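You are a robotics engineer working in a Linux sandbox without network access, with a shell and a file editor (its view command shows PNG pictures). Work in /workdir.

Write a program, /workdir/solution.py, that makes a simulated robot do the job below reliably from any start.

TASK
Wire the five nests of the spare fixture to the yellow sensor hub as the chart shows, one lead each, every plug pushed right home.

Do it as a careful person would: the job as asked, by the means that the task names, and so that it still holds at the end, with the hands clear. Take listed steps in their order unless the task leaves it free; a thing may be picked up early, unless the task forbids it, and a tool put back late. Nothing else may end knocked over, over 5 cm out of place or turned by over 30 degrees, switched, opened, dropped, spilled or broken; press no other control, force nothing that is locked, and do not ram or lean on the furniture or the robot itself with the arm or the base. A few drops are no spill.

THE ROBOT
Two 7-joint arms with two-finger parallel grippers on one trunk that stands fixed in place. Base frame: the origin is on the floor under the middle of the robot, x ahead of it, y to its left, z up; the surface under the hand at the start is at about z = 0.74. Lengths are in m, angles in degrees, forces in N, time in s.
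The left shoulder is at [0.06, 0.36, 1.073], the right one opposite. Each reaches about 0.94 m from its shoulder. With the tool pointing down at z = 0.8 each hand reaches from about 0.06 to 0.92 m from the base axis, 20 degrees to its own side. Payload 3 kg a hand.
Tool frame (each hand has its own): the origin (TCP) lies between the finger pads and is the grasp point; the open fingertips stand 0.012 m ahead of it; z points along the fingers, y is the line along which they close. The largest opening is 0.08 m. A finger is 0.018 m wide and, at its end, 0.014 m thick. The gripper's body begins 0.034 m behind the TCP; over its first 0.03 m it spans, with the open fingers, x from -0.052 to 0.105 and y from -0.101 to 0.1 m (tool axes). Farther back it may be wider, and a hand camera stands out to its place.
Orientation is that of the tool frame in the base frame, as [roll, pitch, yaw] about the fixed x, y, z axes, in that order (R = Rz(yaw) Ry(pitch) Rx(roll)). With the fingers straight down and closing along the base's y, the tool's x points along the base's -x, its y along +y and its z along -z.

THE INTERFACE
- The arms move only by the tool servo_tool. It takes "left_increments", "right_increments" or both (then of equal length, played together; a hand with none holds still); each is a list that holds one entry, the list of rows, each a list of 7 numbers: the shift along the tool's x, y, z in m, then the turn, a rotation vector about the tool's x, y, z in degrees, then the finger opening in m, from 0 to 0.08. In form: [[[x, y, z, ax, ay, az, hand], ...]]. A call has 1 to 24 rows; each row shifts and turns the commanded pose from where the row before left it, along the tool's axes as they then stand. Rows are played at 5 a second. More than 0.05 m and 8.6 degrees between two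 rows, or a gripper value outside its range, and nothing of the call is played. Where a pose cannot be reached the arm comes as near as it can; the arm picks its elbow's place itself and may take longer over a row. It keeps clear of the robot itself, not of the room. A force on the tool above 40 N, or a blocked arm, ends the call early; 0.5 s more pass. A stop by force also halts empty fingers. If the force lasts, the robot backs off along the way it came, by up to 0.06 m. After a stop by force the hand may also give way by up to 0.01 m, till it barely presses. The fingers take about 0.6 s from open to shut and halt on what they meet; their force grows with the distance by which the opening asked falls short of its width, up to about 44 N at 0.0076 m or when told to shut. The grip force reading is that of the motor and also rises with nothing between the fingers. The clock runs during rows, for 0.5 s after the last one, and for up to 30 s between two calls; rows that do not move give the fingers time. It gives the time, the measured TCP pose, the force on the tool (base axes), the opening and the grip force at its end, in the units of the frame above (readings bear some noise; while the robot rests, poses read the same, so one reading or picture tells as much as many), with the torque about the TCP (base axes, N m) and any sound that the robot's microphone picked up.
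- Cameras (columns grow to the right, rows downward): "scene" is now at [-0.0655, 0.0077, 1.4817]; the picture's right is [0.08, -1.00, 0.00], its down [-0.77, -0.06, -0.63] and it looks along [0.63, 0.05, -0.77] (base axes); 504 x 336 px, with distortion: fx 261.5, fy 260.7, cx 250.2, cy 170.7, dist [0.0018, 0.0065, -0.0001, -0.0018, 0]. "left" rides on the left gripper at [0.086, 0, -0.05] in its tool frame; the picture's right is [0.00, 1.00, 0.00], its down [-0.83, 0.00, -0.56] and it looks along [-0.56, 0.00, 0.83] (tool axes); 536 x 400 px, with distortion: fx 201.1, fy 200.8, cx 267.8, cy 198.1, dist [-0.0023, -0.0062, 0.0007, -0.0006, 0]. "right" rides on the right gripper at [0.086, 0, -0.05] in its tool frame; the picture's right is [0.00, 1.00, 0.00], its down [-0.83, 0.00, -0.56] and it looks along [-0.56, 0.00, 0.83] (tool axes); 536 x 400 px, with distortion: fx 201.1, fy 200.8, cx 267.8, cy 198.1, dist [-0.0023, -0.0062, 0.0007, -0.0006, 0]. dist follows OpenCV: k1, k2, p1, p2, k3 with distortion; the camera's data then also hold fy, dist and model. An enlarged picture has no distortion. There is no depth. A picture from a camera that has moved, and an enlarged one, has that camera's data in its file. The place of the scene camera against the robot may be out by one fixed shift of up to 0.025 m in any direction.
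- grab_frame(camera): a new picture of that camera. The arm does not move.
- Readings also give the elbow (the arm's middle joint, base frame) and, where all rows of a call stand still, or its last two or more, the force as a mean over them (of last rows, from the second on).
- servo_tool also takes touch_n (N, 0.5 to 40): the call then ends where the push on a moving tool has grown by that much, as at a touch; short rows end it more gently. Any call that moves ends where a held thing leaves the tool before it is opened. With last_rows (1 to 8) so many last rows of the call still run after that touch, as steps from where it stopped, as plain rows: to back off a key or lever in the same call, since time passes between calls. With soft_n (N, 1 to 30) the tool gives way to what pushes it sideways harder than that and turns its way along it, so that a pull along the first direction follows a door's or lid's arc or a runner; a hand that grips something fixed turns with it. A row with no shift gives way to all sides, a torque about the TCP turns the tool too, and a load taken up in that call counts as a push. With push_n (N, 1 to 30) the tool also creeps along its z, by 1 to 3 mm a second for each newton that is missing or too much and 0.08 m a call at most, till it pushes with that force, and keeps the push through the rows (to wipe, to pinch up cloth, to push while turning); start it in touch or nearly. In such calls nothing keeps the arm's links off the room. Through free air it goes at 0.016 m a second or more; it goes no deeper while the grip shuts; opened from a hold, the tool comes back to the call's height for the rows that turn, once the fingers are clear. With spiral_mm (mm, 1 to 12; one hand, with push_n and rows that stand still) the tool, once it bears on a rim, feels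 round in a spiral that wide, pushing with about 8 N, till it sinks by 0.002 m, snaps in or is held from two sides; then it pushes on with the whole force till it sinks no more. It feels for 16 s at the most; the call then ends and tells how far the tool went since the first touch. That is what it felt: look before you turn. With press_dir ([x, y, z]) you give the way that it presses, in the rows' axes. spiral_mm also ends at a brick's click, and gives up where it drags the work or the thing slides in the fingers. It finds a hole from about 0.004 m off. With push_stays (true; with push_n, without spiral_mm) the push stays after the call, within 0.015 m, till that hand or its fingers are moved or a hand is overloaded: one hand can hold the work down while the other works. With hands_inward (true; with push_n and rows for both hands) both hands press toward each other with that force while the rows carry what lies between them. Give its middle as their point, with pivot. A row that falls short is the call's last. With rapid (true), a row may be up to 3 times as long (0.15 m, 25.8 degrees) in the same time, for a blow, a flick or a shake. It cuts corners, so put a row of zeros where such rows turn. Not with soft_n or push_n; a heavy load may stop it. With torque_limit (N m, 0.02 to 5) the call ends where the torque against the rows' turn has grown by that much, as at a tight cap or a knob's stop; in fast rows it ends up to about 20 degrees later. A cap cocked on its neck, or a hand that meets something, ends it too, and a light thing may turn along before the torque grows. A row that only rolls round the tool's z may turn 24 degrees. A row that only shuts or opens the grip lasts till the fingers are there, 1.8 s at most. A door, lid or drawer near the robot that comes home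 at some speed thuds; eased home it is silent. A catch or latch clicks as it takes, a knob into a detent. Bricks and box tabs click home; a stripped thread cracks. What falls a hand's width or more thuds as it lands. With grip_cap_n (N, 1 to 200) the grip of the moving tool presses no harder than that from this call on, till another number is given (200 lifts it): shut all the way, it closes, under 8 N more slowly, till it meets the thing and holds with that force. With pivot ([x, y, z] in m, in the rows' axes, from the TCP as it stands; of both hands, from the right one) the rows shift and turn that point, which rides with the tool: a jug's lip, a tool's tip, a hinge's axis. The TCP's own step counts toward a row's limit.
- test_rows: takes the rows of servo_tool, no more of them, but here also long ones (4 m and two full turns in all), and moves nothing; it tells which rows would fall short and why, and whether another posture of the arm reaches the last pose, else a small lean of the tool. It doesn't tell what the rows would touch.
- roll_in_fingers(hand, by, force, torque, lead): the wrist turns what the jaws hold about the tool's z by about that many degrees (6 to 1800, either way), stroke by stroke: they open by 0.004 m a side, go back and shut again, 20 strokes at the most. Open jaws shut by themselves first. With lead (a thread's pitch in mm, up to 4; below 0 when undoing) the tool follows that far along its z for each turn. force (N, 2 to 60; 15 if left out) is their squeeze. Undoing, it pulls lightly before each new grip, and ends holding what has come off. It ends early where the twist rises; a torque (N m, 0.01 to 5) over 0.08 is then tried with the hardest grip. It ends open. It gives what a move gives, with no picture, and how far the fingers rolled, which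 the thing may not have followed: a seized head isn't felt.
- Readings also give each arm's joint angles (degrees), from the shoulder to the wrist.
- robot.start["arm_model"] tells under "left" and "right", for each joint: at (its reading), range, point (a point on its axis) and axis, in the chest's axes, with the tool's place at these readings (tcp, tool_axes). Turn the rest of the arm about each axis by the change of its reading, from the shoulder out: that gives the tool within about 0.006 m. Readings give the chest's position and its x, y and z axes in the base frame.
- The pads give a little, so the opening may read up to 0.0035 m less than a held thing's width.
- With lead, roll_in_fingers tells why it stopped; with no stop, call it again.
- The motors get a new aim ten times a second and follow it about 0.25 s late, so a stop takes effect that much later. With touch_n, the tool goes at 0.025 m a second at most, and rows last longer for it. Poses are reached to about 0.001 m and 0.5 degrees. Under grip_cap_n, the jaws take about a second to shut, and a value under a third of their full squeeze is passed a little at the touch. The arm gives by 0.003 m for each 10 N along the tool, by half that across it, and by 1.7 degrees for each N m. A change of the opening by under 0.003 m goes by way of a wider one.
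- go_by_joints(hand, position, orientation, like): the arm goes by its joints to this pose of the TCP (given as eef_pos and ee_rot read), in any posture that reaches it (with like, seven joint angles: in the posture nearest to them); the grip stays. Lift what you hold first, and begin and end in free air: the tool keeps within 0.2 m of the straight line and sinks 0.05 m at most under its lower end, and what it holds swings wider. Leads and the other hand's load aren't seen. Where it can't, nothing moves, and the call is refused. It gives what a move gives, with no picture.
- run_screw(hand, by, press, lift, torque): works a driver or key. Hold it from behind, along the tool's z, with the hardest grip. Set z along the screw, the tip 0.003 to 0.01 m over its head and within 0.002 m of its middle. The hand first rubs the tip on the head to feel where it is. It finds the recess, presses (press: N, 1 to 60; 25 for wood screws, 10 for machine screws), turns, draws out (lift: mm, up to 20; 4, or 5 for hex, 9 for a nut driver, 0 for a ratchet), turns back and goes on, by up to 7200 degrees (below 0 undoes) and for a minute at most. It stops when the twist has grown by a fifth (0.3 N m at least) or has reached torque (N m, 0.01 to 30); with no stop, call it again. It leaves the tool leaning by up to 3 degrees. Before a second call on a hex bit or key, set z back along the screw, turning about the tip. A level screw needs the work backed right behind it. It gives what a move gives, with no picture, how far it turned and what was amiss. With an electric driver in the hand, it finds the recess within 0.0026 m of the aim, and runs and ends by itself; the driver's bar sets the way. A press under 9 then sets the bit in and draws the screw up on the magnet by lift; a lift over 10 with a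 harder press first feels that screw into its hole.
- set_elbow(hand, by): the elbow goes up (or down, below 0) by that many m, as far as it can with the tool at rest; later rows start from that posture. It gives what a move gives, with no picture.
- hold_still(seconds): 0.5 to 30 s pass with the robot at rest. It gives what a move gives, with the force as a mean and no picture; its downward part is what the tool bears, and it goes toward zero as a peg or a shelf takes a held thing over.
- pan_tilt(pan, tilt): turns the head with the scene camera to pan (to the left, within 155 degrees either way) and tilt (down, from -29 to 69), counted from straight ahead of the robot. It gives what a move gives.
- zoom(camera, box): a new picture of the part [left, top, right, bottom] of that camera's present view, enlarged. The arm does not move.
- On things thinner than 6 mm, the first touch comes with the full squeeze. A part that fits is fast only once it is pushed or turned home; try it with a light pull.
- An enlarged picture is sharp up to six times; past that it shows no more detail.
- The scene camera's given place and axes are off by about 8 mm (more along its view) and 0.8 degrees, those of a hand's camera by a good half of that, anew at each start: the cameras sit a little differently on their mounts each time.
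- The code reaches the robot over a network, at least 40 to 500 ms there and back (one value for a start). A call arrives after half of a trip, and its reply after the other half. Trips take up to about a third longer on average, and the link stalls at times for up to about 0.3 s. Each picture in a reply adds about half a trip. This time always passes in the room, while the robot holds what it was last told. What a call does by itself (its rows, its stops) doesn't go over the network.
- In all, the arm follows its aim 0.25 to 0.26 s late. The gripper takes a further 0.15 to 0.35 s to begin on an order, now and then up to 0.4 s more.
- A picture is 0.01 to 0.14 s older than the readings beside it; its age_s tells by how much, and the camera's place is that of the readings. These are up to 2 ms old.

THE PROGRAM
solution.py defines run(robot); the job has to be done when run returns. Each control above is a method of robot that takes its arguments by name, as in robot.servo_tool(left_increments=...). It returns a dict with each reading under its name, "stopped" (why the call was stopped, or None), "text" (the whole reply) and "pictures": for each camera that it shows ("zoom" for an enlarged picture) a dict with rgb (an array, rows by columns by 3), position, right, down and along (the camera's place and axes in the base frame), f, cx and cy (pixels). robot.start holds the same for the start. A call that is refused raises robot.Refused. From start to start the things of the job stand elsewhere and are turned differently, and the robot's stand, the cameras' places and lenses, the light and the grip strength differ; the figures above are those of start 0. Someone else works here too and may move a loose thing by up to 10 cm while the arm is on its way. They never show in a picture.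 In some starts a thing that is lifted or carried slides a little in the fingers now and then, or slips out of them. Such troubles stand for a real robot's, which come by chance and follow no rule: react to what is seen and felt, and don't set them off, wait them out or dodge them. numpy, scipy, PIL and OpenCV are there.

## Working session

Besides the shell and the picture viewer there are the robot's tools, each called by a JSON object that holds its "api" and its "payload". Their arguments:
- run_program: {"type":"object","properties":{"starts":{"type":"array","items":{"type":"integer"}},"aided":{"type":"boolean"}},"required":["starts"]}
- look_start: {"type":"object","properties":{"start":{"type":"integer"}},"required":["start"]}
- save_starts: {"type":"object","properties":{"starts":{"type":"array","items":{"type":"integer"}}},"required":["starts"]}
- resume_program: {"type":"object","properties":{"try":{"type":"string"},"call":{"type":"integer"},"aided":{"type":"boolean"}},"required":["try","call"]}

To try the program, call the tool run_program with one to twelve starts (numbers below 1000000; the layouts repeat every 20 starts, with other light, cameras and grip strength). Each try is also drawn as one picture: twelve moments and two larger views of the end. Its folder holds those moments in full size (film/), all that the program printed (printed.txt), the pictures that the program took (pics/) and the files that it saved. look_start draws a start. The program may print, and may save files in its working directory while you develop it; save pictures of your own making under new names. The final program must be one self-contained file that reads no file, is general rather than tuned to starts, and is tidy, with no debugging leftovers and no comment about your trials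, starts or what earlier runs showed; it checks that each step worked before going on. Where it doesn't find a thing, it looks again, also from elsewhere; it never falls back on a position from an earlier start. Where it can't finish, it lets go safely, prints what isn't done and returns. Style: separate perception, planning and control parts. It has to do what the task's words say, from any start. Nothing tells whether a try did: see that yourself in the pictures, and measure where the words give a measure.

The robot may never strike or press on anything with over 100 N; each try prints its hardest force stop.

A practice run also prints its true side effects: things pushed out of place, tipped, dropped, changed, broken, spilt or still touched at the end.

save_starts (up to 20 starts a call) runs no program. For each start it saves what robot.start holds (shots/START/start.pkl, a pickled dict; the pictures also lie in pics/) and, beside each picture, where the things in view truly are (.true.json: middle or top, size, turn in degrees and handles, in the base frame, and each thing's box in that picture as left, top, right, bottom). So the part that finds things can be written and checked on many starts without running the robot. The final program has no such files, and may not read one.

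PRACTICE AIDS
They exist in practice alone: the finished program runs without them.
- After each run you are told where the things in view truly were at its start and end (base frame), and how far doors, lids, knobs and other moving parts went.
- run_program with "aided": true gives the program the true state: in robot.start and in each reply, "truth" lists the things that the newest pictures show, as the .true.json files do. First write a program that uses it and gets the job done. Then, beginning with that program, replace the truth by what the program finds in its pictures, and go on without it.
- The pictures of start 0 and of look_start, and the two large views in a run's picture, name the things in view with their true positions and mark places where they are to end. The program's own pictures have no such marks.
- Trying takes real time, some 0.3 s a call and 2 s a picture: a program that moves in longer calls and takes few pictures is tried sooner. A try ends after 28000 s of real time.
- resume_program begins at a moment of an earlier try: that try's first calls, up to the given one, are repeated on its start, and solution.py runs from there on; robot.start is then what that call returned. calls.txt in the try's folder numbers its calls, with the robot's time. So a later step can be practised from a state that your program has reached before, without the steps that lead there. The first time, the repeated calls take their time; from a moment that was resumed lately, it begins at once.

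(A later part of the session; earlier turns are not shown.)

View /workdir/runs/030_start202/film.png

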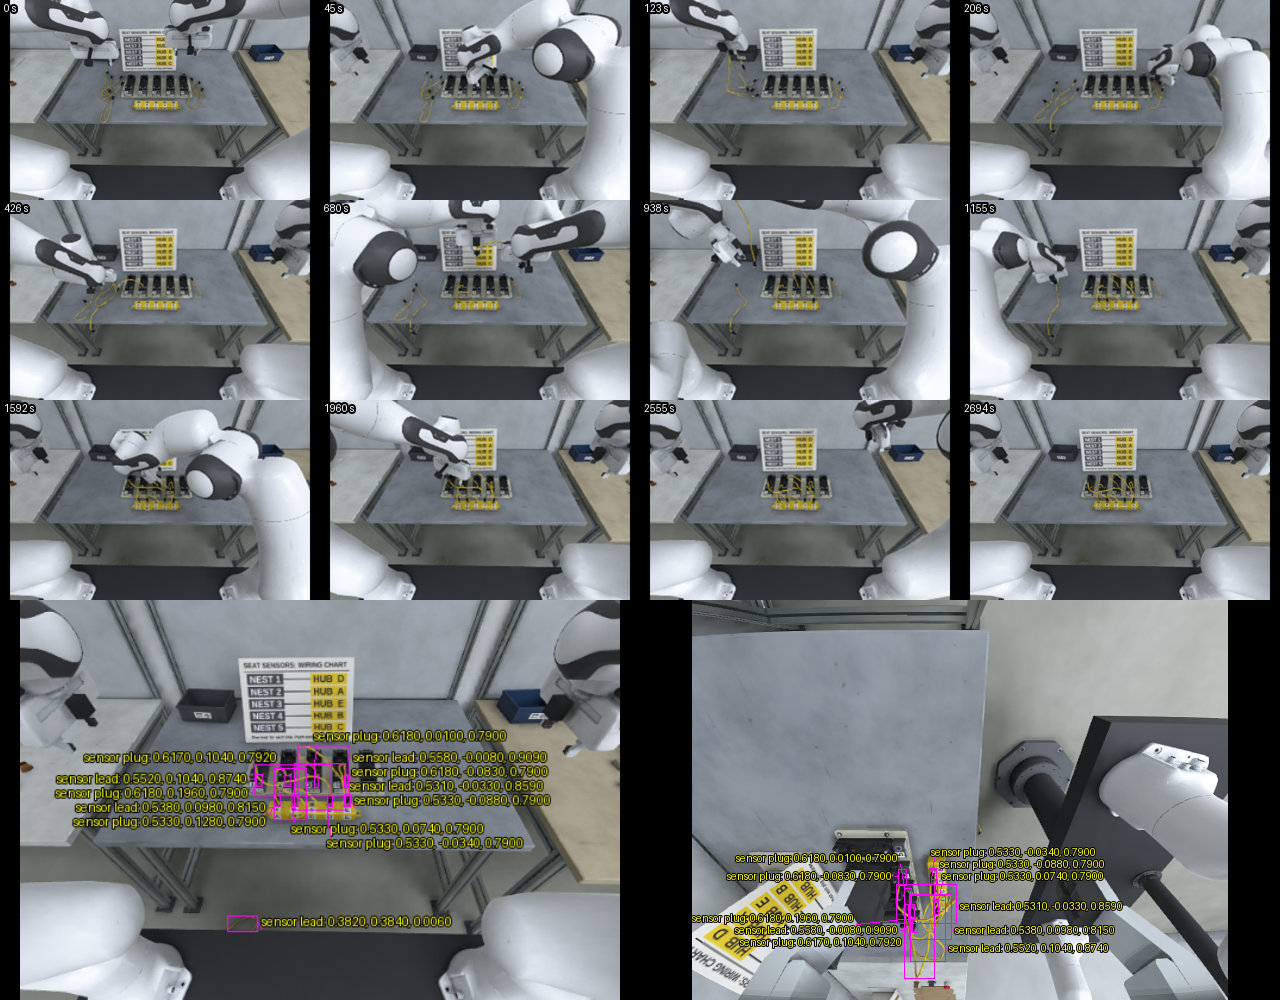

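```bash
cd /workdir && wc -l src/*.py && cat build.sh && sed -n 1,420p solution.py
```

```text
   54 src/0_head.py
  538 src/1_perc.py
  339 src/2_plan.py
  131 src/3_ctl.py
  521 src/4_job.py
   81 src/dev.py
   79 src/x1.py
   20 src/x2.py
    5 src/x3.py
    7 src/x4.py
 1775 total
#!/bin/bash
cd /workdir
if [ "$1" = final ]; then cat src/0_head.py src/1_perc.py src/2_plan.py src/3_ctl.py src/4_job.py > solution.py
else cat src/0_head.py src/1_perc.py src/2_plan.py src/3_ctl.py src/4_job.py $1 src/dev.py > solution.py; fi
python3 -c "exec(open('solution.py').read())"
"""Wire the five nests of the spare fixture to the sensor hub, as the chart shows.

Each lead is lifted by one plug, so that the other one hangs straight down. The free hand takes
the hanging plug at a slant that suits the upright sockets; then the hands change places and the
first hand does likewise. The plugs are measured in the fingers, pushed home and tried by a pull.
Lengths are in metres, angles in degrees, forces in newtons.
"""
from contextlib import suppress
from dataclasses import dataclass, replace
from itertools import product

import cv2
import numpy as np
from scipy.ndimage import maximum_filter
from scipy.optimize import least_squares, linear_sum_assignment
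from scipy.spatial.transform import Rotation

HANDS = ("left", "right")
SIDE = {"left": 1, "right": -1}
OTHER = {"left": "right", "right": "left"}
UP = np.array([0.0, 0.0, 1.0])
FINGERS_DOWN = np.diag([-1.0, 1.0, -1.0])
SHOULDER = {hand: np.array([0.06, 0.36 * SIDE[hand], 1.073]) for hand in HANDS}
ARM_LENGTH, WRIST_BEHIND, WRIST_ASIDE = 0.719, 0.207, 0.088

TABLE_Z = 0.74
SOCKET_HEIGHT = 0.034
NEST_PITCH, HUB_PITCH = 0.093, 0.054
PLUG_LENGTH, PLUG_RADIUS, PIN_LENGTH = 0.058, 0.007, 0.012
LEAD_WEIGHT = 0.45


def unit(vectors):
    vectors = np.asarray(vectors, float)
    return vectors / np.linalg.norm(vectors, axis=-1, keepdims=True)


def level(heading):
    """The horizontal direction at this heading."""
    angle = np.radians(heading)
    return np.stack([np.cos(angle), np.sin(angle), np.zeros_like(angle)], axis=-1)


def heading_of(vector):
    return np.degrees(np.arctan2(vector[1], vector[0]))


def wrapped(angle, near):
    """The same direction as `angle`, within half a turn of `near`."""
    return near + (angle - near + 180) % 360 - 180


class Trouble(Exception):
    """A step did not work."""


# -------------------------------------------------------------------------------- perception

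class View:
    """A picture with its camera. `error` shifts and turns the camera along its own axes."""

    def __init__(self, picture, error=np.zeros(6)):
        self.picture = picture
        self.rgb = picture["rgb"]
        given = np.array([picture["right"], picture["down"], picture["along"]], float)
        self.eye = np.array(picture["position"], float) + error[:3] @ given
        self.axes = Rotation.from_rotvec(error[3:]).as_matrix() @ given

    def project(self, points):
        seen = (np.asarray(points, float) - self.eye) @ self.axes.T
        depth = np.maximum(seen[..., 2], 1e-3)
        x, y = np.clip(seen[..., 0] / depth, -2, 2), np.clip(seen[..., 1] / depth, -2, 2)
        k1, k2, p1, p2, k3 = self.picture.get("dist", np.zeros(5))
        r2 = x * x + y * y
        bend = 1 + r2 * (k1 + r2 * (k2 + r2 * k3))
        u = x * bend + 2 * p1 * x * y + p2 * (r2 + 2 * x * x)
        v = y * bend + 2 * p2 * x * y + p1 * (r2 + 2 * y * y)
        f = self.picture["f"]
        return np.stack([u * f + self.picture["cx"], v * self.picture.get("fy", f) + self.picture["cy"]], -1)

    def shows(self, points):
        pixels = self.project(points)
        return np.all((pixels >= 0) & (pixels <= np.array(self.rgb.shape[1::-1]) - 1), axis=-1)

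    def colours(self, points):
        """The colours that the picture shows at these points of the room."""
        pixels = self.project(points).astype(np.float32)
        flat = np.pad(pixels.reshape(-1, 2), ((0, -pixels[..., 0].size % 1000), (0, 0)))
        found = cv2.remap(self.rgb.astype(np.float32), flat.reshape(-1, 1000, 2), None,
                          cv2.INTER_LINEAR, borderMode=cv2.BORDER_REPLICATE)
        return found.reshape(-1, 3)[:pixels[..., 0].size].reshape(*pixels.shape[:-1], 3)

    def on_table(self, pixels):
        """The points of the table that an enlarged picture shows at these pixels."""
        flat = (pixels - [self.picture["cx"], self.picture["cy"]]) / self.picture["f"]
        rays = flat @ self.axes[:2] + self.axes[2]
        return self.eye + rays * (TABLE_Z - self.eye[2]) / rays[:, 2:]

    def cable_at(self, points):
        return yellowness(self.colours(points)) > 0.12

    def upright(self):
        """An enlarged picture, turned round if it stands on its head."""
        if self.axes[1] @ UP < 0:
            return self
        height, width = self.rgb.shape[:2]
        return View({**self.picture, "rgb": self.rgb[::-1, ::-1].copy(), "position": self.eye,
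                     "right": -self.axes[0], "down": -self.axes[1], "along": self.axes[2],
                     "cx": width - 1 - self.picture["cx"], "cy": height - 1 - self.picture["cy"]})


def zoom_box(pixels, shape, margin):
    size = np.array(shape[1::-1], float)
    low, high = pixels.min(0), pixels.max(0)
    half = size / 2 * np.clip(((high - low) / size).max() * margin, 1 / 6, 1)
    middle = np.clip((low + high) / 2, half, size - half)
    return [int(round(edge)) for edge in (*(middle - half), *(middle + half))]


def plane_grid(middle, reach, step):
    """Points of a level plane around `middle`, as an array of x by y by 3."""
    xs, ys = (np.arange(-r, r, step) for r in reach)
    return middle + np.stack(np.meshgrid(xs, ys, [0.0], indexing="ij"), -1)[:, :, 0]


def yellowness(rgb):
    rgb = np.asarray(rgb, np.float32)
    return (np.minimum(rgb[..., 0], rgb[..., 1]) - rgb[..., 2]) / (rgb.sum(-1) + 30)


def brightness(rgb):
    return np.log(rgb.mean(-1) + 10)


def outlines(mask):
    return cv2.findContours(mask.astype(np.uint8), cv2.RETR_EXTERNAL, cv2.CHAIN_APPROX_NONE)[0]


def find_hub(view):
    """The rough middle of the hub, a yellow bar on the table, or None."""
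    step = 0.002
    grid = plane_grid(np.array([0.6, 0, TABLE_Z + 0.025]), (0.35, 0.6), step)
    mask = ((yellowness(view.colours(grid)) > 0.17) & view.shows(grid)).astype(np.uint8)
    mask = cv2.morphologyEx(mask, cv2.MORPH_OPEN, np.ones((5, 5)))
    mask = cv2.morphologyEx(mask, cv2.MORPH_CLOSE, np.ones((19, 19)))
    bars = []
    for outline in outlines(mask):
        (column, row), sides, _ = cv2.minAreaRect(outline)
        misfit = abs(max(sides) * step - 5.4 * HUB_PITCH) + abs(min(sides) * step - 0.075)
        bars.append((misfit, int(row), int(column)))
    return grid[min(bars)[1:]] if bars and min(bars)[0] < 0.1 else None


# The chart seen flat: a yellow label's width, height, pitch and left edge; the sheet's corners.
CHART_LABEL = (150, 54, 70, 420)
CHART_SHEET = ((102, 418), (607, 418), (607, -66), (102, -66))


def find_chart_labels(rgb):
    """The corners of the chart's five yellow labels, from the top down, or None."""
    labels = []
    for outline in outlines(yellowness(rgb) > 0.17):
        points = cv2.convexHull(outline)[:, 0].astype(np.float32)
        sides = cv2.minAreaRect(points)[1]
        if min(sides) >= 4 and 1.5 < max(sides) / min(sides) < 6 \
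                and cv2.contourArea(outline) > 0.45 * sides[0] * sides[1]:
            spread = (points - points.mean(0)) / np.ptp(points, axis=0)
            corners = [points[np.argmax(spread @ way)] for way in ((-1, -1), (1, -1), (1, 1), (-1, 1))]
            labels.append((np.array(corners), max(sides)))
    for top, width in sorted(labels, key=lambda label: label[0][:, 1].mean()):
        stack = [top]
        for corners, size in sorted(labels, key=lambda label: label[0][:, 1].mean()):
            across, down = (corners - stack[-1]).mean(0) / width
            if abs(across) < 0.25 and 0.15 < down < 0.75 and 0.7 < size / width < 1.3:
                stack.append(corners)
        if len(stack) == 5:
            return np.array(stack)
    return None


def glyph_shape(mask):
    """The last character in a mask of writing, at a standard size and with unit norm."""
    boxes = [cv2.boundingRect(outline) for outline in outlines(mask)]
    boxes = [box for box in boxes if 0.35 < box[3] / mask.shape[0] < 0.95]
    if not boxes:
        return np.zeros(20 * 28)
    x, y, width, height = max(boxes)
    glyph = mask[y:y + height, x:x + width].astype(np.float32)
    glyph = cv2.GaussianBlur(cv2.resize(glyph, (20, 28), interpolation=cv2.INTER_AREA), (0, 0), 1.2)
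    return unit(glyph.ravel() - glyph.mean() + 1e-9)


def read_characters(masks, alphabet):
    """For each mask the index of its last character in the alphabet (each once), or None."""
    models = [glyph_shape(cv2.putText(np.zeros((100, 100), np.uint8), character, (15, 80),
                                      cv2.FONT_HERSHEY_SIMPLEX, 2.6, 1, 11)) for character in alphabet]
    likeness = np.array([glyph_shape(mask) for mask in masks]) @ np.array(models).T
    rows, found = linear_sum_assignment(likeness, maximize=True)
    return found if np.sort(likeness[rows, found])[1] > 0.45 else None


def chart_homography(rgb):
    """The map from the picture to the chart's sheet seen flat, or None."""
    labels = find_chart_labels(rgb)
    if labels is None:
        return None
    width, height, pitch, lead_in = CHART_LABEL
    flat = np.array([[(lead_in + x, 20 + pitch * row + y) for x, y in
                      ((0, 0), (width, 0), (width, height), (0, height))] for row in range(5)], np.float32)
    return cv2.findHomography(labels.reshape(-1, 2), flat.reshape(-1, 2))[0]


def chart_corners(homography):
    """The sheet's corners in the picture: bottom left, bottom right, top right, top left."""
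    return cv2.perspectiveTransform(np.float32([CHART_SHEET]), np.linalg.inv(homography))[0]


def read_chart(rgb, homography):
    """The chart's lines as pairs of (nest, hub socket), both counted from 0, or None."""
    width, height, pitch, lead_in = CHART_LABEL
    grey = cv2.warpPerspective(rgb, homography, (lead_in + width, 40 + 5 * pitch))[..., 0]
    paper = np.median(grey[:, lead_in - 40:lead_in - 10])
    letters, digits = [], []
    for row in range(5):
        line = grey[20 + pitch * row:20 + pitch * row + height]
        label = line[2:-2, lead_in + 4:-4]
        letters.append(label < 0.62 * np.percentile(label, 75))
        plates = [cv2.boundingRect(outline) for outline in outlines(cv2.morphologyEx(
            (line[:, :lead_in - 10] < 0.62 * paper).astype(np.uint8), cv2.MORPH_OPEN, np.ones((7, 7))))]
        plates = [plate for plate in plates if plate[3] > 0.6 * height]
        if not plates:
            return None
        x, y, across, tall = max(plates)
        label = line[y + 2:y + tall - 2, max(x + across - width, 0):x + across - 4]
        digits.append(label > 0.62 * paper)
    nests, sockets = read_characters(digits, "12345"), read_characters(letters, "ABCDE")
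    return None if nests is None or sockets is None else sorted(zip(nests.tolist(), sockets.tolist()))


def centre_ring(view, middle):
    """Fit a socket's two circles. Gives their middle, or None where they are not clean."""
    ways, radii = level(np.arange(0, 360, 7.5)), np.arange(0.002, 0.0135, 0.00025)
    design = np.block([[ways[:, :2], np.ones((48, 1)), np.zeros((48, 1))],
                       [ways[:, :2], np.zeros((48, 1)), np.ones((48, 1))]])
    for _ in range(3):
        blue = view.colours(middle + ways[:, None] * radii[:, None])[..., 2]
        slope = np.gradient(cv2.GaussianBlur(blue, (9, 1), 1.5), axis=1)
        weights = [np.maximum(sign * slope, 0) ** 2 * np.exp(-((radii - radius) / 0.002) ** 2) + 1e-9
                   for radius, sign in ((0.005, 1), (0.01, -1))]
        edges = 1000 * np.concatenate([weight @ radii / weight.sum(1) for weight in weights])
        fit = least_squares(lambda q: design @ q - edges, [0, 0, 5, 10], loss="soft_l1", f_scale=0.15)
        middle = middle + np.append(fit.x[:2], 0) / 1000
    return middle if np.median(abs(fit.fun)) < 0.22 else None


def find_rings(view, around):
    """Middles of the sockets (bright rings round dark holes) that the view shows near a place."""
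    grid = plane_grid(np.append(around[:2], TABLE_Z + SOCKET_HEIGHT), (0.15, 0.3), 0.001)
    blue = cv2.GaussianBlur(np.log(view.colours(grid)[..., 2] + 12), (0, 0), 0.8)

    def moved(by):
        return cv2.warpAffine(blue, np.float32([[1, 0, by[0]], [0, 1, by[1]]]), blue.shape[::-1],
                              borderMode=cv2.BORDER_REPLICATE)

    contrasts = [np.minimum(moved(7.5 * way) - moved(2.5 * way), 2 * (moved(7.5 * way) - moved(12 * way)))
                 for way in level(np.arange(0, 360, 22.5))]
    score = np.sort(contrasts, axis=0)[4:9].mean(0)
    peaks = grid[(score == maximum_filter(score, 9)) & (score > 0.18) & view.shows(grid)]
    rings = [centre_ring(view, peak) for peak in peaks]
    return [ring for ring in rings if ring is not None]


def find_row(rings, pitch, middle):
    """The five evenly spaced places, from the left, that most of the rings lie at, or None."""
    rings, best, row = np.array(rings), 0, None
    for a in rings:
        for b in rings:
            steps = np.linalg.norm(b - a) / pitch
            if round(steps) not in (2, 3, 4) or abs(steps - round(steps)) > 0.1 or b[1] > a[1]:
                continue
            for first in range(round(steps) - 4, 1):
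                places = a + np.arange(first, first + 5)[:, None] * unit(b - a) * pitch
                near = np.linalg.norm(rings - places[:, None], axis=2) < 0.012
                seen = near.sum(1)
                merit = np.minimum(seen, 2).sum() + 0.01 * seen.sum() - np.linalg.norm(places[2] - middle) / pitch
                if np.count_nonzero(seen) >= 3 and merit > best:
                    best, row = merit, places
    return row


def locate_sockets(sightings, hub):
    """Fit both rows of sockets, and the errors of the hand cameras, to what these have seen.

    `sightings` lists (hand, view, rings). Gives (the ten sockets, errors by hand), or None.
    """
    rings = [ring for _, _, found in sightings for ring in found]
    hub_row = find_row(rings, HUB_PITCH, hub) if rings else None
    if hub_row is None:
        return None
    others = [ring for ring in rings if np.linalg.norm(hub_row - ring, axis=1).min() > 0.03]
    nest_row = find_row(others, NEST_PITCH, hub_row[2])
    if nest_row is None:
        return None
    guess = np.vstack([nest_row, hub_row])
    matches = []
    for hand, view, found in sightings:
        found = [ring for ring in found if np.linalg.norm(guess - ring, axis=1).min() < 0.018]
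        if len(found) >= 3:
            matches.append((HANDS.index(hand), view.picture, view.project(found),
                            [np.linalg.norm(guess - ring, axis=1).argmin() for ring in found]))
    if any(sum(match[0] == index for match in matches) < 3 for index in (0, 1)):
        return None

    def sockets(q):
        rows = q[12:].reshape(2, 2, 3)
        return guess + np.vstack([shift + np.arange(-2, 3)[:, None] * step for shift, step in rows])

    def misfit(q):
        pixels = [View(picture, q[6 * index:6 * index + 6]).project(sockets(q)[which]) - seen
                  for index, picture, seen, which in matches]
        return np.concatenate([np.vstack(pixels).ravel(), q[:12] * np.tile([20] * 3 + [10] * 3, 2)])

    fit = least_squares(misfit, np.zeros(24), loss="soft_l1", f_scale=0.2, x_scale=0.001)
    if np.median(abs(fit.fun)) > 0.3:
        return None
    return sockets(fit.x), dict(zip(HANDS, fit.x[:12].reshape(2, 6)))


@dataclass
class Plug:
    """A plug's middle, and the unit vector from there to its tip."""
    middle: np.ndarray
    axis: np.ndarray

    def at(self, behind_tip):
        return self.middle + np.multiply.outer(PLUG_LENGTH / 2 - np.asarray(behind_tip), self.axis)


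def plug_likeness(view, middles, axes):
    """How well each guess shows a bright collar, a black body and a yellow cable (good from 1)."""
    across = unit(np.cross(axes, middles - view.eye))

    def colours(places):
        behind, aside = np.array(places).T / 1000
        return view.colours(middles[:, None] + (PLUG_LENGTH / 2 - behind)[:, None] * axes[:, None]
                            + aside[:, None] * across[:, None])

    body = brightness(colours([(29, -3.5), (29, 3.5), (35, 0), (42, -3.5), (42, 3.5), (49, 0), (54.5, 0)]))
    body = (body.mean(1) + np.sort(body)[:, -2]) / 2
    collar = np.sort(brightness(colours([(15, 0), (18, -3), (18, 3), (22, -3), (22, 3)])))[:, 1] - body
    flanks = brightness(colours([(behind, sign * aside) for sign in (-1, 1) for behind, aside in
                                 ((30, 10), (40, 10), (50, 8.5), (56, 7))])) - body[:, None]
    cable = yellowness(colours([(61.5, 0), (65, 0)])).mean(1) - np.maximum(
        yellowness(colours([(54, 0), (18, 0)])).max(1), 0)
    signs = np.stack([collar / 0.5, np.sort(flanks)[:, 3:6].mean(1) / 0.4, cable / 0.08])
    seen = view.shows(middles + 0.02 * axes) & view.shows(middles - 0.035 * axes)
    return np.where(seen, np.minimum(signs.min(0), 1.5) + 0.05 * (signs.sum(0) + flanks.mean(1)), 0)


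PLUG_SIDES = np.array([(3, 4.5), (6, 4.5), (9, 4.5), (14.5, 7.5), (17, 7.5), (20, 7.5), (23, 7.5), (29, 7),
                       (35, 7), (41, 7), (48, 5.6), (51, 4.6), (53.5, 4.05), (56, 3.5)]) / 1000


def plug_outline(plug, eye):
    """Points of a plug's outline as seen from `eye`, the ways across it, and which way it darkens."""
    across = unit(np.cross(plug.axis, plug.middle - eye))
    near = np.cross(plug.axis, across)
    near *= np.sign(near @ (eye - plug.middle))
    behind, radius = PLUG_SIDES.T
    lean = radius[:, None] / max((eye - plug.middle) @ near, 0.01)
    points = [plug.at(behind) + radius[:, None] * (sign * across * np.sqrt(1 - lean ** 2) + lean * near)
              for sign in (-1, 1)]
    ways = [np.tile(sign * across, (len(behind), 1)) for sign in (-1, 1)]
    black = [behind > 0.0253] * 2
    for behind, radius, outward, silhouette in ((0, 0.0036, 1, True), (0.0253, 0.0069, 1, False),
                                                (PLUG_LENGTH, 0.0031, -1, False)):
        facing = np.sign(outward * plug.axis @ (eye - plug.at(behind))) if silhouette else -1
        turn = np.radians([-35, -12, 12, 35])[:, None]
        points.append(plug.at(behind) + radius * (np.sin(turn) * across - facing * np.cos(turn) * near))
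        ways.append(np.tile(outward * plug.axis, (4, 1)))
        black.append([not silhouette] * 4)
    return np.vstack(points), np.vstack(ways), np.concatenate(black)


def find_edges(view, plug, reach):
    """The edges that the view shows within `reach` of a plug's outline, with a weight for each."""
    points, ways, black = plug_outline(plug, view.eye)
    along = unit(np.cross(ways, points - view.eye))
    offsets = np.linspace(-1.5, 1.5, 41) * reach
    strips = view.colours(points[:, None, None] + offsets[:, None, None] * ways[:, None, None]
                          + np.linspace(-0.0006, 0.0006, 3)[:, None] * along[:, None, None]).mean(2)
    slope = np.gradient(cv2.GaussianBlur(np.sqrt(strips + 5), (7, 1), 1.2), axis=1)
    strength = np.where(black[:, None], np.maximum(slope.mean(2), 0), np.sqrt((slope ** 2).mean(2)))
    peak = np.argmax(strength * np.exp(-(offsets / reach) ** 2), axis=1)
    window = strength ** 2 * (abs(np.arange(41) - peak[:, None]) <= 4) + 1e-12
    found = points + (window @ offsets / window.sum(1))[:, None] * ways
    normals = unit(np.cross(along, found - view.eye))
    trust = np.where(black | (reach < 0.0018), 1, 0.3)
    return found, normals, np.minimum(np.sqrt(window.sum(1)) / 0.4, 1) * view.shows(found) * trust


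def fit_plug(views, guess, shift_slack, turn_slack):
    """Fit the plug's shape to its edges. The slacks tell how far the guess may be off, by axis.

    Gives the plug and the share of its outline that has an edge close by.
    """
    slack = np.concatenate([shift_slack, np.radians(turn_slack)])

    def posed(q):
        return Plug(guess.middle + q[:3] * slack[:3], Rotation.from_rotvec(q[3:] * slack[3:]).apply(guess.axis))

    def misses(q):
        return np.concatenate([((plug_outline(posed(q), view.eye)[0] - found) * normals).sum(1)
                               for view, (found, normals, _) in zip(views, edges)])

    q = np.zeros(6)
    for reach in (0.003, 0.002, 0.0015, 0.001, 0.001):
        edges = [find_edges(view, posed(q), reach) for view in views]
        weights = np.concatenate([weight for _, _, weight in edges])
        for _ in range(3):
```

```bash
cd /workdir && sed -n 420,935p solution.py
```

```text
        for _ in range(3):
            miss = misses(q)
            trust = weights / (reach / 5) / np.sqrt(1 + (miss / (reach / 5)) ** 2)
            slopes = np.stack([(misses(q + step) - miss) / 1e-3 for step in np.eye(6) * 1e-3], 1)
            q = q - np.linalg.lstsq(np.vstack([slopes * trust[:, None], np.eye(6)]),
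                                    np.concatenate([miss * trust, q]), rcond=None)[0]
    return posed(q), np.mean((abs(misses(q)) < 0.0005) * (weights > 0.3))


def best_guesses(view, middles, axes, apart):
    """The likeliest plugs among all pairs of middles and axes, no two of them close together."""
    if not len(middles):
        return []
    likeness = np.array([plug_likeness(view, middles, np.tile(axis, (len(middles), 1))) for axis in axes])
    merit, plugs = likeness.max(0), []
    while merit.max() > 1:
        best = merit.argmax()
        plugs.append(Plug(middles[best], axes[likeness[:, best].argmax()]))
        merit[np.linalg.norm(middles - middles[best], axis=1) < apart] = 0
    return plugs


def find_lying_plugs(view, around, reach):
    """The plugs that lie on the table near a place."""
    grid = plane_grid(np.append(around[:2], TABLE_Z + PLUG_RADIUS), reach, 0.002)
    colours = view.colours(grid)
    light = brightness(colours)
    likely = (maximum_filter(yellowness(colours), 41) > 0.1) & (maximum_filter(light, 15) - light > 0.4)
    guesses = best_guesses(view, grid[likely & view.shows(grid)], level(np.arange(0, 360, 7.5)), 0.012)
    fits = [fit_plug([view], guess, (0.004, 0.004, 0.0005), (2, 2, 8)) for guess in guesses]
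    return [plug for plug, share in fits if share > 0.45]


def tilted(plug, eye, angle):
    """The plug that looks as long from `eye`, but is tilted toward it by this angle."""
    sight = plug.middle - eye
    axis = Rotation.from_rotvec(angle * unit(np.cross(sight, plug.axis)), degrees=True).apply(plug.axis)
    scale = np.linalg.norm(np.cross(axis, sight)) / np.linalg.norm(np.cross(plug.axis, sight))
    return Plug(eye + scale * sight, axis)


def best_fit(views, guesses, shift_slack, turn_slack):
    return max((fit_plug(views, guess, shift_slack, turn_slack) for guess in guesses), key=lambda fit: fit[1])


def find_hanging_plug(view, around, reach, tilt_slack):
    """The plug that hangs, tip down, near a place, or None. A bent cable makes it hang crooked."""
    distance = np.linalg.norm(around - view.eye)
    ahead = unit(around - view.eye)
    across = unit(np.cross(ahead, UP))
    spread = np.arange(-reach, reach, 0.002)
    rays = unit(ahead * distance + spread[:, None, None] * across + spread[:, None] * np.cross(across, ahead))
    rays = rays.reshape(-1, 3)
    rays = rays[brightness(view.colours(view.eye + rays)) < np.log(70)]
    depths = np.geomspace(max(distance - reach, 0.06), distance + reach + 0.04, 11)
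    middles = view.eye + (depths[:, None, None] * rays).reshape(-1, 3)
    axes = unit([tilt * across - UP for tilt in np.linspace(-0.6, 0.6, 9)])
    slacks = [0.02] * 3, [tilt_slack] * 3
    for guess in best_guesses(view, middles, axes, 0.03)[:4]:
        plug, _ = best_fit([view], [tilted(guess, view.eye, n * tilt_slack) for n in (0, -1.3, -2.6, 1.5)], *slacks)
        plug, share = fit_plug([view], plug, *slacks)
        if share > 0.5 and np.linalg.norm(plug.middle - around) < 1.4 * reach:
            return plug
    return None


def sight_line(view, plug):
    """The direction in which a view shows a plug's body."""
    return unit(unit(plug.at([0.0253, PLUG_LENGTH]) - view.eye).sum(0))


def cross_views(views, plugs):
    """The plug that fits two views from different sides, or None. Each alone leaves depth and tilt in doubt."""
    lines = np.array([sight_line(view, plug) for view, plug in zip(views, plugs)])
    across = np.eye(3) - lines[:, :, None] * lines[:, None]
    body = np.linalg.lstsq(np.vstack(across), np.concatenate([way @ view.eye for way, view in zip(across, views)]),
                           rcond=None)[0]
    axis = unit(np.cross(*np.cross(lines, [plug.axis for plug in plugs])))
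    axis *= -np.sign(axis[2])
    plug, share = best_fit(views, [Plug(body + 0.0127 * axis, axis), *plugs], [0.005] * 3, [8] * 3)
    return plug if share > 0.4 else None


def find_cable(views, around, reach):
    """Points near a place that all the views show as cable, and the cable's direction at each."""
    grid = plane_grid(np.append(around[:2], TABLE_Z + 0.0025), (reach, reach), 0.002).reshape(-1, 3)
    points = (grid + np.arange(0, 0.12, 0.002)[:, None, None] * UP).reshape(-1, 3)
    for view in views:
        points = points[view.cable_at(points) & view.shows(points)] if len(points) else points
    found = []
    for point in points[::max(len(points) // 80, 1)]:
        near = points[np.linalg.norm(points - point, axis=1) < 0.012]
        if len(near) > 8:
            spread, ways = np.linalg.eigh(np.cov(near.T))
            if spread[2] > 4 * spread[1]:
                found.append((near.mean(0), ways[:, 2]))
    return found


def find_held_plug(views, known=None):
    """The plug between the fingers, from views in the tool's frame, or None.

    `known` is how it lay before; that is preferred unless the views speak clearly against it.
    """
    middles = np.stack(np.meshgrid(np.arange(-0.014, 0.021, 0.002), np.arange(-0.001, 0.0011, 0.001),
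                                   np.arange(-0.004, 0.027, 0.0015)), -1).reshape(-1, 3)
    axes = [np.array([np.sin(slant), 0, np.cos(slant)]) for slant in np.radians((8, 16, 24, 32, 40))]
    guesses = [guess for axis in axes for guess in best_guesses(views[-1], middles, [axis], 1)]
    guesses += [Plug(np.array([x, 0, depth]), axes[2]) for x in (-0.005, 0.002) for depth in (0.008, 0.012, 0.016)]
    guesses += [Plug(np.array([x, 0, depth]), axes[3]) for x in (-0.011, -0.005, 0.008) for depth in (0.008, 0.013)]
    plug, share = best_fit(views, guesses, (0.01, 0.002, 0.01), (3, 12, 3))
    if known:
        same, same_share = fit_plug(views, known, (0.0004, 0.001, 0.0004), (2, 1, 2))
        if same_share > share - 0.1:
            plug, share = same, same_share
    return plug if share > (0.45 if len(views) > 1 else 0.6) else None


def socket_state(view, mouth):
    """Whether a plug is "home" or "raised" in this socket or it is "empty"; None if it is hidden."""
    guesses = [Plug(mouth + (PLUG_LENGTH / 2 - depth) * UP, -UP) for depth in (PIN_LENGTH, 0.007, 0.002)]
    plug, share = best_fit([view], guesses, (0.001, 0.001, 0.004), (2, 2, 2))
    if share > 0.4:
        return "home" if mouth[2] - plug.at(0)[2] > PIN_LENGTH - 0.0025 else "raised"
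    return None if centre_ring(view, mouth) is None else "empty"


class Cameras:
    """Takes pictures, aimed at places of the room, and keeps the cameras' fitted errors."""

    def __init__(self, robot, arms):
        self.robot, self.arms = robot, arms
        self.errors = {camera: np.zeros(6) for camera in (*HANDS, "scene")}
        self.scene = robot.start["pictures"]["scene"]
        self.mounts = {}
        for hand in HANDS:
            picture, pose = robot.start["pictures"][hand], arms.pose[hand]
            self.mounts[hand] = {way: np.array(picture[way]) @ pose.axes for way in ("right", "down", "along")}
            self.mounts[hand]["position"] = pose.to_tool(picture["position"])

    def frame(self, camera):
        return View(self.robot.grab_frame(camera=camera)["pictures"][camera], self.errors[camera])

    def turn_head(self, pan, tilt):
        self.robot.pan_tilt(pan=pan, tilt=tilt)
        self.scene = self.frame("scene").picture

    def whole(self, camera):
        """The camera's last known whole view: that of a hand in the tool's frame."""
        picture = self.scene if camera == "scene" else {**self.robot.start["pictures"][camera], **self.mounts[camera]}
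        return View(picture, self.errors[camera])

    def finger_hides(self, hand, place):
        """Whether an open finger, which looks much like a plug's body, is in line with this place."""
        eye = self.mounts[hand]["position"]
        fingers = unit([[0, 0.047, 0], [0, -0.047, 0]] - eye)
        return (fingers @ unit(self.arms.pose[hand].to_tool(place) - eye)).max() > np.cos(np.radians(9))

    def zoom(self, camera, points, margin=1.1):
        """An enlarged picture that holds these points of the room."""
        whole = self.whole(camera)
        pixels = whole.project(points if camera == "scene" else self.arms.pose[camera].to_tool(points))
        picture = self.robot.zoom(camera=camera, box=zoom_box(pixels, whole.rgb.shape, margin))["pictures"]["zoom"]
        return View(picture, self.errors[camera])

    def around(self, camera, middle, reach):
        """An enlarged picture of a box in the room, given by its middle and half its sides."""
        return self.zoom(camera, middle + np.array(list(product((-1, 1), repeat=3))) * reach, 1)

    def in_fingers(self, hand):
        """An enlarged picture of what the fingers hold, with its camera in the tool's frame."""
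        span = self.arms.pose[hand].to_base([[-0.02, 0, -0.026], [0.022, 0, 0.046]])
        return View({**self.zoom(hand, span).picture, **self.mounts[hand]}, self.errors[hand])


# ---------------------------------------------------------------------------------- planning

@dataclass
class Pose:
    """A tool pose: from fingers down it is turned by `yaw`, then the fingers lean along `lean`.

    `lean` is a level vector in degrees. The yaw is not wrapped: it says which way the wrist winds.
    """
    at: np.ndarray
    yaw: float = 0.0
    lean: np.ndarray = (0.0, 0.0, 0.0)

    def __post_init__(self):
        self.at, self.lean = np.array(self.at, float), np.array(self.lean, float)

    @classmethod
    def slanted(cls, at, yaw, slant):
        """Leaning away from the camera, so that a plug gripped at this slant is upright."""
        return cls(at, yaw, slant * level(yaw))

    @classmethod
    def from_axes(cls, at, axes, near_yaw):
        swing = np.cross(-UP, axes[:, 2])
        swing *= np.arctan2(np.linalg.norm(swing), -axes[2, 2]) / max(np.linalg.norm(swing), 1e-9)
        yaw = heading_of(Rotation.from_rotvec(-swing).apply(-axes[:, 0]))
        return cls(at, wrapped(yaw, near_yaw), np.degrees(np.cross(UP, swing)))

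    @property
    def axes(self):
        swing = Rotation.from_rotvec(np.cross(self.lean, UP), degrees=True)
        return (swing * Rotation.from_euler("z", self.yaw, degrees=True)).as_matrix() @ FINGERS_DOWN

    def placed(self, at):
        return Pose(at, self.yaw, self.lean)

    def shifted(self, by):
        return self.placed(self.at + by)

    def turned(self, by):
        return Pose(self.at, self.yaw + by, Rotation.from_euler("z", by, degrees=True).apply(self.lean))

    def towards(self, other, share):
        return Pose(self.at + share * (other.at - self.at), self.yaw + share * (other.yaw - self.yaw),
                    self.lean + share * (other.lean - self.lean))

    def to_base(self, points):
        return self.at + np.asarray(points, float) @ self.axes.T

    def to_tool(self, points):
        return (np.asarray(points, float) - self.at) @ self.axes


@dataclass
class Block:
    """An obstacle that stands on the table: a rectangle in its own level frame, up to `top`."""
    origin: np.ndarray
    forward: np.ndarray
    along: tuple
    across: tuple
    top: float

    def distances(self, points):
        offsets = points - self.origin
        u, v = offsets @ self.forward, offsets @ np.cross(UP, self.forward)
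        return np.max([self.along[0] - u, u - self.along[1], self.across[0] - v, v - self.across[1],
                       points[..., 2] - self.top], axis=0)


@dataclass
class Bench:
    """Where the sockets and the chart are. Sockets 0 to 4 are the nests', 5 to 9 the hub's."""
    sockets: np.ndarray
    chart_foot: np.ndarray

    @property
    def forward(self):
        return unit(np.cross(self.sockets[0] - self.sockets[4], UP))

    @property
    def hub(self):
        return self.sockets[7]

    def fixture(self):
        """Plate, nest bodies, their two walls and the hub, measured from the middle nest's socket."""
        parts = (((-0.024, 0.170), (-0.230, 0.250), 0.011), ((-0.016, 0.166), (-0.204, 0.224), 0.035),
                 ((0.020, 0.064), (-0.204, 0.224), 0.059), ((0.122, 0.168), (-0.204, 0.224), 0.059),
                 ((-0.120, -0.068), (-0.135, 0.155), 0.035), ((-0.110, -0.080), (-0.152, 0.172), 0.008))
        return [Block(self.sockets[2], self.forward, along, across, TABLE_Z + height)
                for along, across, height in parts]

    def obstacles(self, filled=()):
        left, right = self.chart_foot
        half = np.linalg.norm(left - right) / 2 + 0.015
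        chart = Block((left + right) / 2, unit(np.cross(left - right, UP)), (-0.015, 0.18), (-half, half),
                      TABLE_Z + 0.28)
        plugs = [Block(self.sockets[socket], self.forward, (-0.012, 0.012), (-0.012, 0.012), TABLE_Z + 0.12)
                 for socket in filled]
        return self.fixture() + [chart] + plugs


def hand_points(opening):
    """Points on the fingers, the palm and the camera, in the tool's frame."""
    half = 500 * opening
    fingers = [(x, side * (half + y), z) for x in (-9, 0, 9) for side in (-1, 1)
               for y, z in ((0, 12), (7, 12), (14, 12), (15, 0), (20, -12), (27, -24), (34, -34))]
    palm = [(x, y, z) for y in np.linspace(-102, 102, 25) for x, z in ((-26, -50), (-16, -34), (16, -34), (26, -50))]
    camera = [(x, y, z) for y in (-16, 0, 16) for x, z in ((-52, -47), (-30, -47), (74, -61), (93, -47), (112, -72))]
    wrist = [(*(55 * way[:2]), z) for way in level(np.arange(0, 360, 30)) for z in (-110, -200)]
    return np.array(fingers + palm + camera + wrist, float) / 1000


def clearance(points, obstacles):
    return min(block.distances(points).min() for block in obstacles)


@dataclass
class Grasp:
    cost: float
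    hand: str
    pose: Pose
    opening: float


def lying_block(plug):
    return Block(plug.middle, unit(plug.axis * [1, 1, 0]), (-0.02, 0.026), (-0.004, 0.004), TABLE_Z + 0.011)


def grasp_on_table(hand, place, heading, tilt, opening):
    """The pose in which the fingertips rest on the table, on both sides of something at `place`."""
    pose = Pose(place, wrapped(heading, -60 * SIDE[hand]), tilt * level(heading + 90))
    lift = TABLE_Z - pose.to_base(hand_points(opening))[:, 2].min()
    return pose.shifted(lift * pose.axes[:, 2] / pose.axes[2, 2])


def plan_plug_grasp(hand, plug, obstacles, cable_at):
    """The cheapest grasp of a lying plug, with its tip toward the camera, or None."""
    grasps = []
    for behind, askew, tilt in product((0.036, 0.028, 0.020), (0, -12, 12, -24, 24), (0, -8, 8, -14, 14)):
        opening = 0.028 - 0.0005 * abs(tilt) + 0.00025 * abs(askew)
        pose = grasp_on_table(hand, plug.at(behind), heading_of(-plug.axis) + askew, tilt, opening)
        room = clearance(pose.to_base(hand_points(opening)), obstacles)
        if room > 0.0025 and pose.to_base([0, 0, 0.012])[2] < TABLE_Z + 0.0065 and within_reach(hand, pose):
            cost = (askew / 24) ** 2 + (tilt / 11) ** 2 + (0.036 - behind) / 0.04 + max(0.008 - room, 0) / 0.003
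            swept = plane_grid(np.array([0, 0, 0.009]), (0.011, opening / 2 + 0.016), 0.002).reshape(-1, 3)
            cost += min(60 * cable_at(pose.to_base(swept)).mean(), 4)
            grasps.append(Grasp(cost, hand, pose, opening))
    return min(grasps, key=lambda grasp: grasp.cost, default=None)


def plan_cable_grasp(hand, place, direction, obstacles):
    """The cheapest pinch of the cable where it runs through `place`, or None."""
    grasps, opening = [], 0.022
    for askew, raised in product((0, 180, -25, 25, 155, 205), (0, 0.002, 0.004)):
        pose = grasp_on_table(hand, place, heading_of(direction) + askew, 0, opening)
        pose = pose.shifted(max(place[2] - 0.007 + raised - TABLE_Z, 0) * UP)
        room = clearance(pose.shifted(0.003 * UP).to_base(hand_points(opening)), obstacles)
        if room > 0.0025 and within_reach(hand, pose):
            cost = abs(wrapped(2 * askew, 0)) / 50 + raised / 0.004 + max(0.012 - room, 0) / 0.005 \
                + (place[2] - TABLE_Z) / 0.02 + 3 * abs(direction[2]) + abs(pose.yaw + 60 * SIDE[hand]) / 180
            grasps.append(Grasp(cost, hand, pose, opening))
    return min(grasps, key=lambda grasp: grasp.cost, default=None)


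def within_reach(hand, pose):
    """Whether the elbow is still a little bent in this pose."""
    x, y, z = pose.to_tool(SHOULDER[hand])
    return np.hypot(np.hypot(x, y) - WRIST_ASIDE, z + WRIST_BEHIND) < ARM_LENGTH - 0.011


def laying_poses(bench, hand):
    """The way along which a hanging lead is laid out beside the fixture, trailing straight behind the fingers."""
    x, y = max(bench.hub[0] - 0.02, 0.47), np.clip(bench.hub[1] + 0.43 * SIDE[hand], -0.54, 0.54)
    return (Pose([min(x + 0.26, 0.76), y, TABLE_Z + 0.6], 0, 45 * level(0)),
            Pose([x + 0.1, y, TABLE_Z + 0.11]), Pose([x, y, TABLE_Z + 0.11]))


def looking_pose(place, yaw, slant, distance):
    """The pose in which the hand's camera looks at a place from this distance."""
    pose = Pose.slanted(place, yaw, slant)
    return pose.placed(pose.to_base(np.array([0.563, 0, -0.826]) * distance - [0.086, 0, -0.05]))


def park_pose(hand):
    return Pose([0.45, 0.5 * SIDE[hand], 1.1], -90 * SIDE[hand])


def survey_poses(hand, hub, spare):
    """Poses from which a hand's camera sees both rows of sockets; `spare` raises and shifts them."""
    side = SIDE[hand]
    middle = hub + [0.06, 0.04 * spare * side, 0.02 * spare]
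    return [looking_pose(middle + [ahead, aside * side, 0], yaw * side, slant, 0.235) for yaw, slant, ahead, aside
            in ((-60, -15, 0, 0.03), (0, -24, 0, 0), (0, 5, 0.085, 0), (50, -34, 0, 0.03))]


def inspection_poses(bench):
    """Hands and poses from which the seated plugs are seen from the side, over the cables."""
    middle = (bench.hub + bench.sockets[2]) / 2 + 0.02 * UP
    return [(hand, looking_pose(middle + [0, aside * SIDE[hand], 0], yaw * SIDE[hand], 10, 0.32))
            for yaw, aside in ((-20, 0.05), (-55, 0.07)) for hand in HANDS]


def plan_station(bench, hand):
    """Where a lead is handed over: on this hand's side, as far out as the other one reaches."""
    x = min(bench.hub[0] + 0.05, 0.58)
    across = np.sqrt(0.785 ** 2 - (x - SHOULDER[hand][0]) ** 2) - abs(SHOULDER[hand][1])
    return np.array([x, SIDE[hand] * across, 1.01])


def hold_pose(hand, station):
    """The pose, with the camera on top, from which a lead's far plug hangs near the station."""
    ahead = level(-50 * SIDE[hand])
    return Pose(station + 0.04 * ahead + 0.43 * UP, -230 * SIDE[hand], 70 * ahead)


def cable_side(hand, bench, socket):
    """On which side, along the tool's y, the cable is to pass the box that stands out of the palm.

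    It is the side that faces the other hand at the socket; on the far side it would be hooked.
    """
    return SIDE[hand] * (1 if socket_yaw(hand, bench, socket) else -1)


def hanging_plug(hold, side):
    """Where the far plug is expected. `side` is the cable's side, or 0 if picked off the table."""
    if side:
        return Plug(hold.to_base([0, 0.024 * side, -0.095]) - 0.417 * UP, -UP)
    return Plug(hold.to_base([0, 0, -0.013]) - 0.47 * UP, -UP)


@dataclass
class Approach:
    """How a hand comes up to a hanging plug. With no `turn` it comes from its own side, with more from the robot."""
    hand: str
    side: int
    turn: float

    @property
    def yaw(self):
        return (self.turn - 80) * SIDE[self.hand]

    def ways(self):
        """The level directions ahead of the hand, and to the cable's side."""
        return level(self.yaw), self.side * level(self.yaw + 90)

    def ease(self, plug):
        """A crooked plug is taken best where its tip points away from the hand, or to the cable's side."""
        ahead, across = self.ways()
        return plug.axis @ (ahead + 0.6 * across)

    def pose(self, plug, back=0.0, up=0.0, aside=0.0, deeper=0.0):
        """The pose in which the fingers close on the plug at a slant, or one short of it.

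        A crooked plug gives way as the hand comes, so it is taken a little nearer to its tip.
        """
        ahead, across = self.ways()
        slant = np.clip(29 + np.degrees(np.arctan2(plug.axis @ ahead, -plug.axis[2])), 23, 58)
        body = plug.at(0.0405 - 0.008 * np.linalg.norm(plug.axis[:2]) - deeper)
        return Pose(body - (back + 0.001) * ahead + up * UP - aside * across, self.yaw, slant * ahead + 12 * across)

    def close_by(self, place):
        return self.pose(Plug(place, -UP), 0.07, 0.015, 0.022)


def plan_approach(usual, plug, retries):
    """The usual approach if the plug hangs well for it; else, and for each retry, one from another side.

    In all of them the forearm leads away from the cable.
    """
    turned = [replace(usual, turn=turn) for turn in (70, 0, 100)]
    options = [usual] + [way for way in turned if within_reach(way.hand, way.close_by(plug.middle))
                         and within_reach(way.hand, way.pose(plug, aside=0.022))]
    easy = [way for way in options if way.ease(plug) > -0.12] or [max(options, key=lambda way: way.ease(plug))]
    return easy[retries % len(easy)]


def release_pose(hand, plug):
    """The pose in which a plug picked off the table already stands much as it will hang."""
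    return Pose.slanted(plug.middle + 0.022 * UP, -80 * SIDE[hand], 72)


def halfway_pose(hand, station):
    """Between holding and catching, and to the hand's own side, so that the two pass each other."""
    return Pose(station + [0, 0.13 * SIDE[hand], 0.2], -155 * SIDE[hand], 48 * level(-60 * SIDE[hand]))


USUAL_GRIP = Plug(np.array([0.004, 0, 0.011]), unit([0.46, 0, 0.89]))


def slant_of(grip):
    return np.degrees(np.arctan2(grip.axis[0], grip.axis[2]))


def grip_is_good(grip, most_slant=39):
    """Whether a plug that lies like this in the tool's frame can be pushed into a socket."""
    if grip is None:
        return False
    across_pads = grip.middle[0] - (grip.middle[2] - 0.003) * grip.axis[0] / grip.axis[2]
    return 14 < slant_of(grip) < most_slant and 0.003 < grip.middle[2] < 0.018 and abs(across_pads) < 0.008


def socket_yaw(hand, bench, socket):
    """The hand stays outside the two rows, behind a nest or before the hub, if it reaches that far."""
    behind = Pose.slanted(bench.sockets[socket] + 0.18 * UP, -180 * SIDE[hand], 30)
    return behind.yaw if socket < 5 and within_reach(hand, behind) else 0


def plugging_pose(hand, grip, bench, socket):
    """The pose in which the held plug stands upright with its tip in the socket's mouth."""
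    pose = Pose.slanted(bench.sockets[socket], socket_yaw(hand, bench, socket), min(slant_of(grip), 30))
    return pose.placed(pose.to_base(-grip.at(0)))


def waiting_pose(hand, bench, sockets):
    """Where a hand keeps its plug, with the cable slack, while the other one works at its socket."""
    yaw = socket_yaw(hand, bench, sockets[hand])
    place = [bench.sockets[sockets[hand]][0], bench.sockets[sockets[OTHER[hand]]][1] + 0.21 * SIDE[hand], 0.95]
    return Pose.slanted(place - 0.02 * level(yaw), yaw, 12)


def exit_poses(start):
    """Poses from which to rise off a plug: with the palm's box level or lowered, cables slide off it."""
    place = start.at - 0.02 * level(start.yaw) + 0.035 * UP
    return [Pose.slanted(place, start.yaw + turn, slant) for turn, slant in ((0, 0), (40, -20), (-40, -20), (0, 25))]


def share_sockets(bench, ends):
    """Which hand takes which of two sockets, so that the arms do not cross."""
    return dict(zip(HANDS, sorted(ends, key=lambda socket: -bench.sockets[socket][1])))


def wiring_order(bench, pairs):
    """First the nests that must be reached across the hub, then the others from the middle outward."""
    def rank(ends):
        yaws = [socket_yaw(hand, bench, socket) for hand, socket in share_sockets(bench, ends).items()]
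        return any(yaws), abs(ends[0] - 1.9)

    return sorted(pairs, key=rank)


# ----------------------------------------------------------------------------------- control
```

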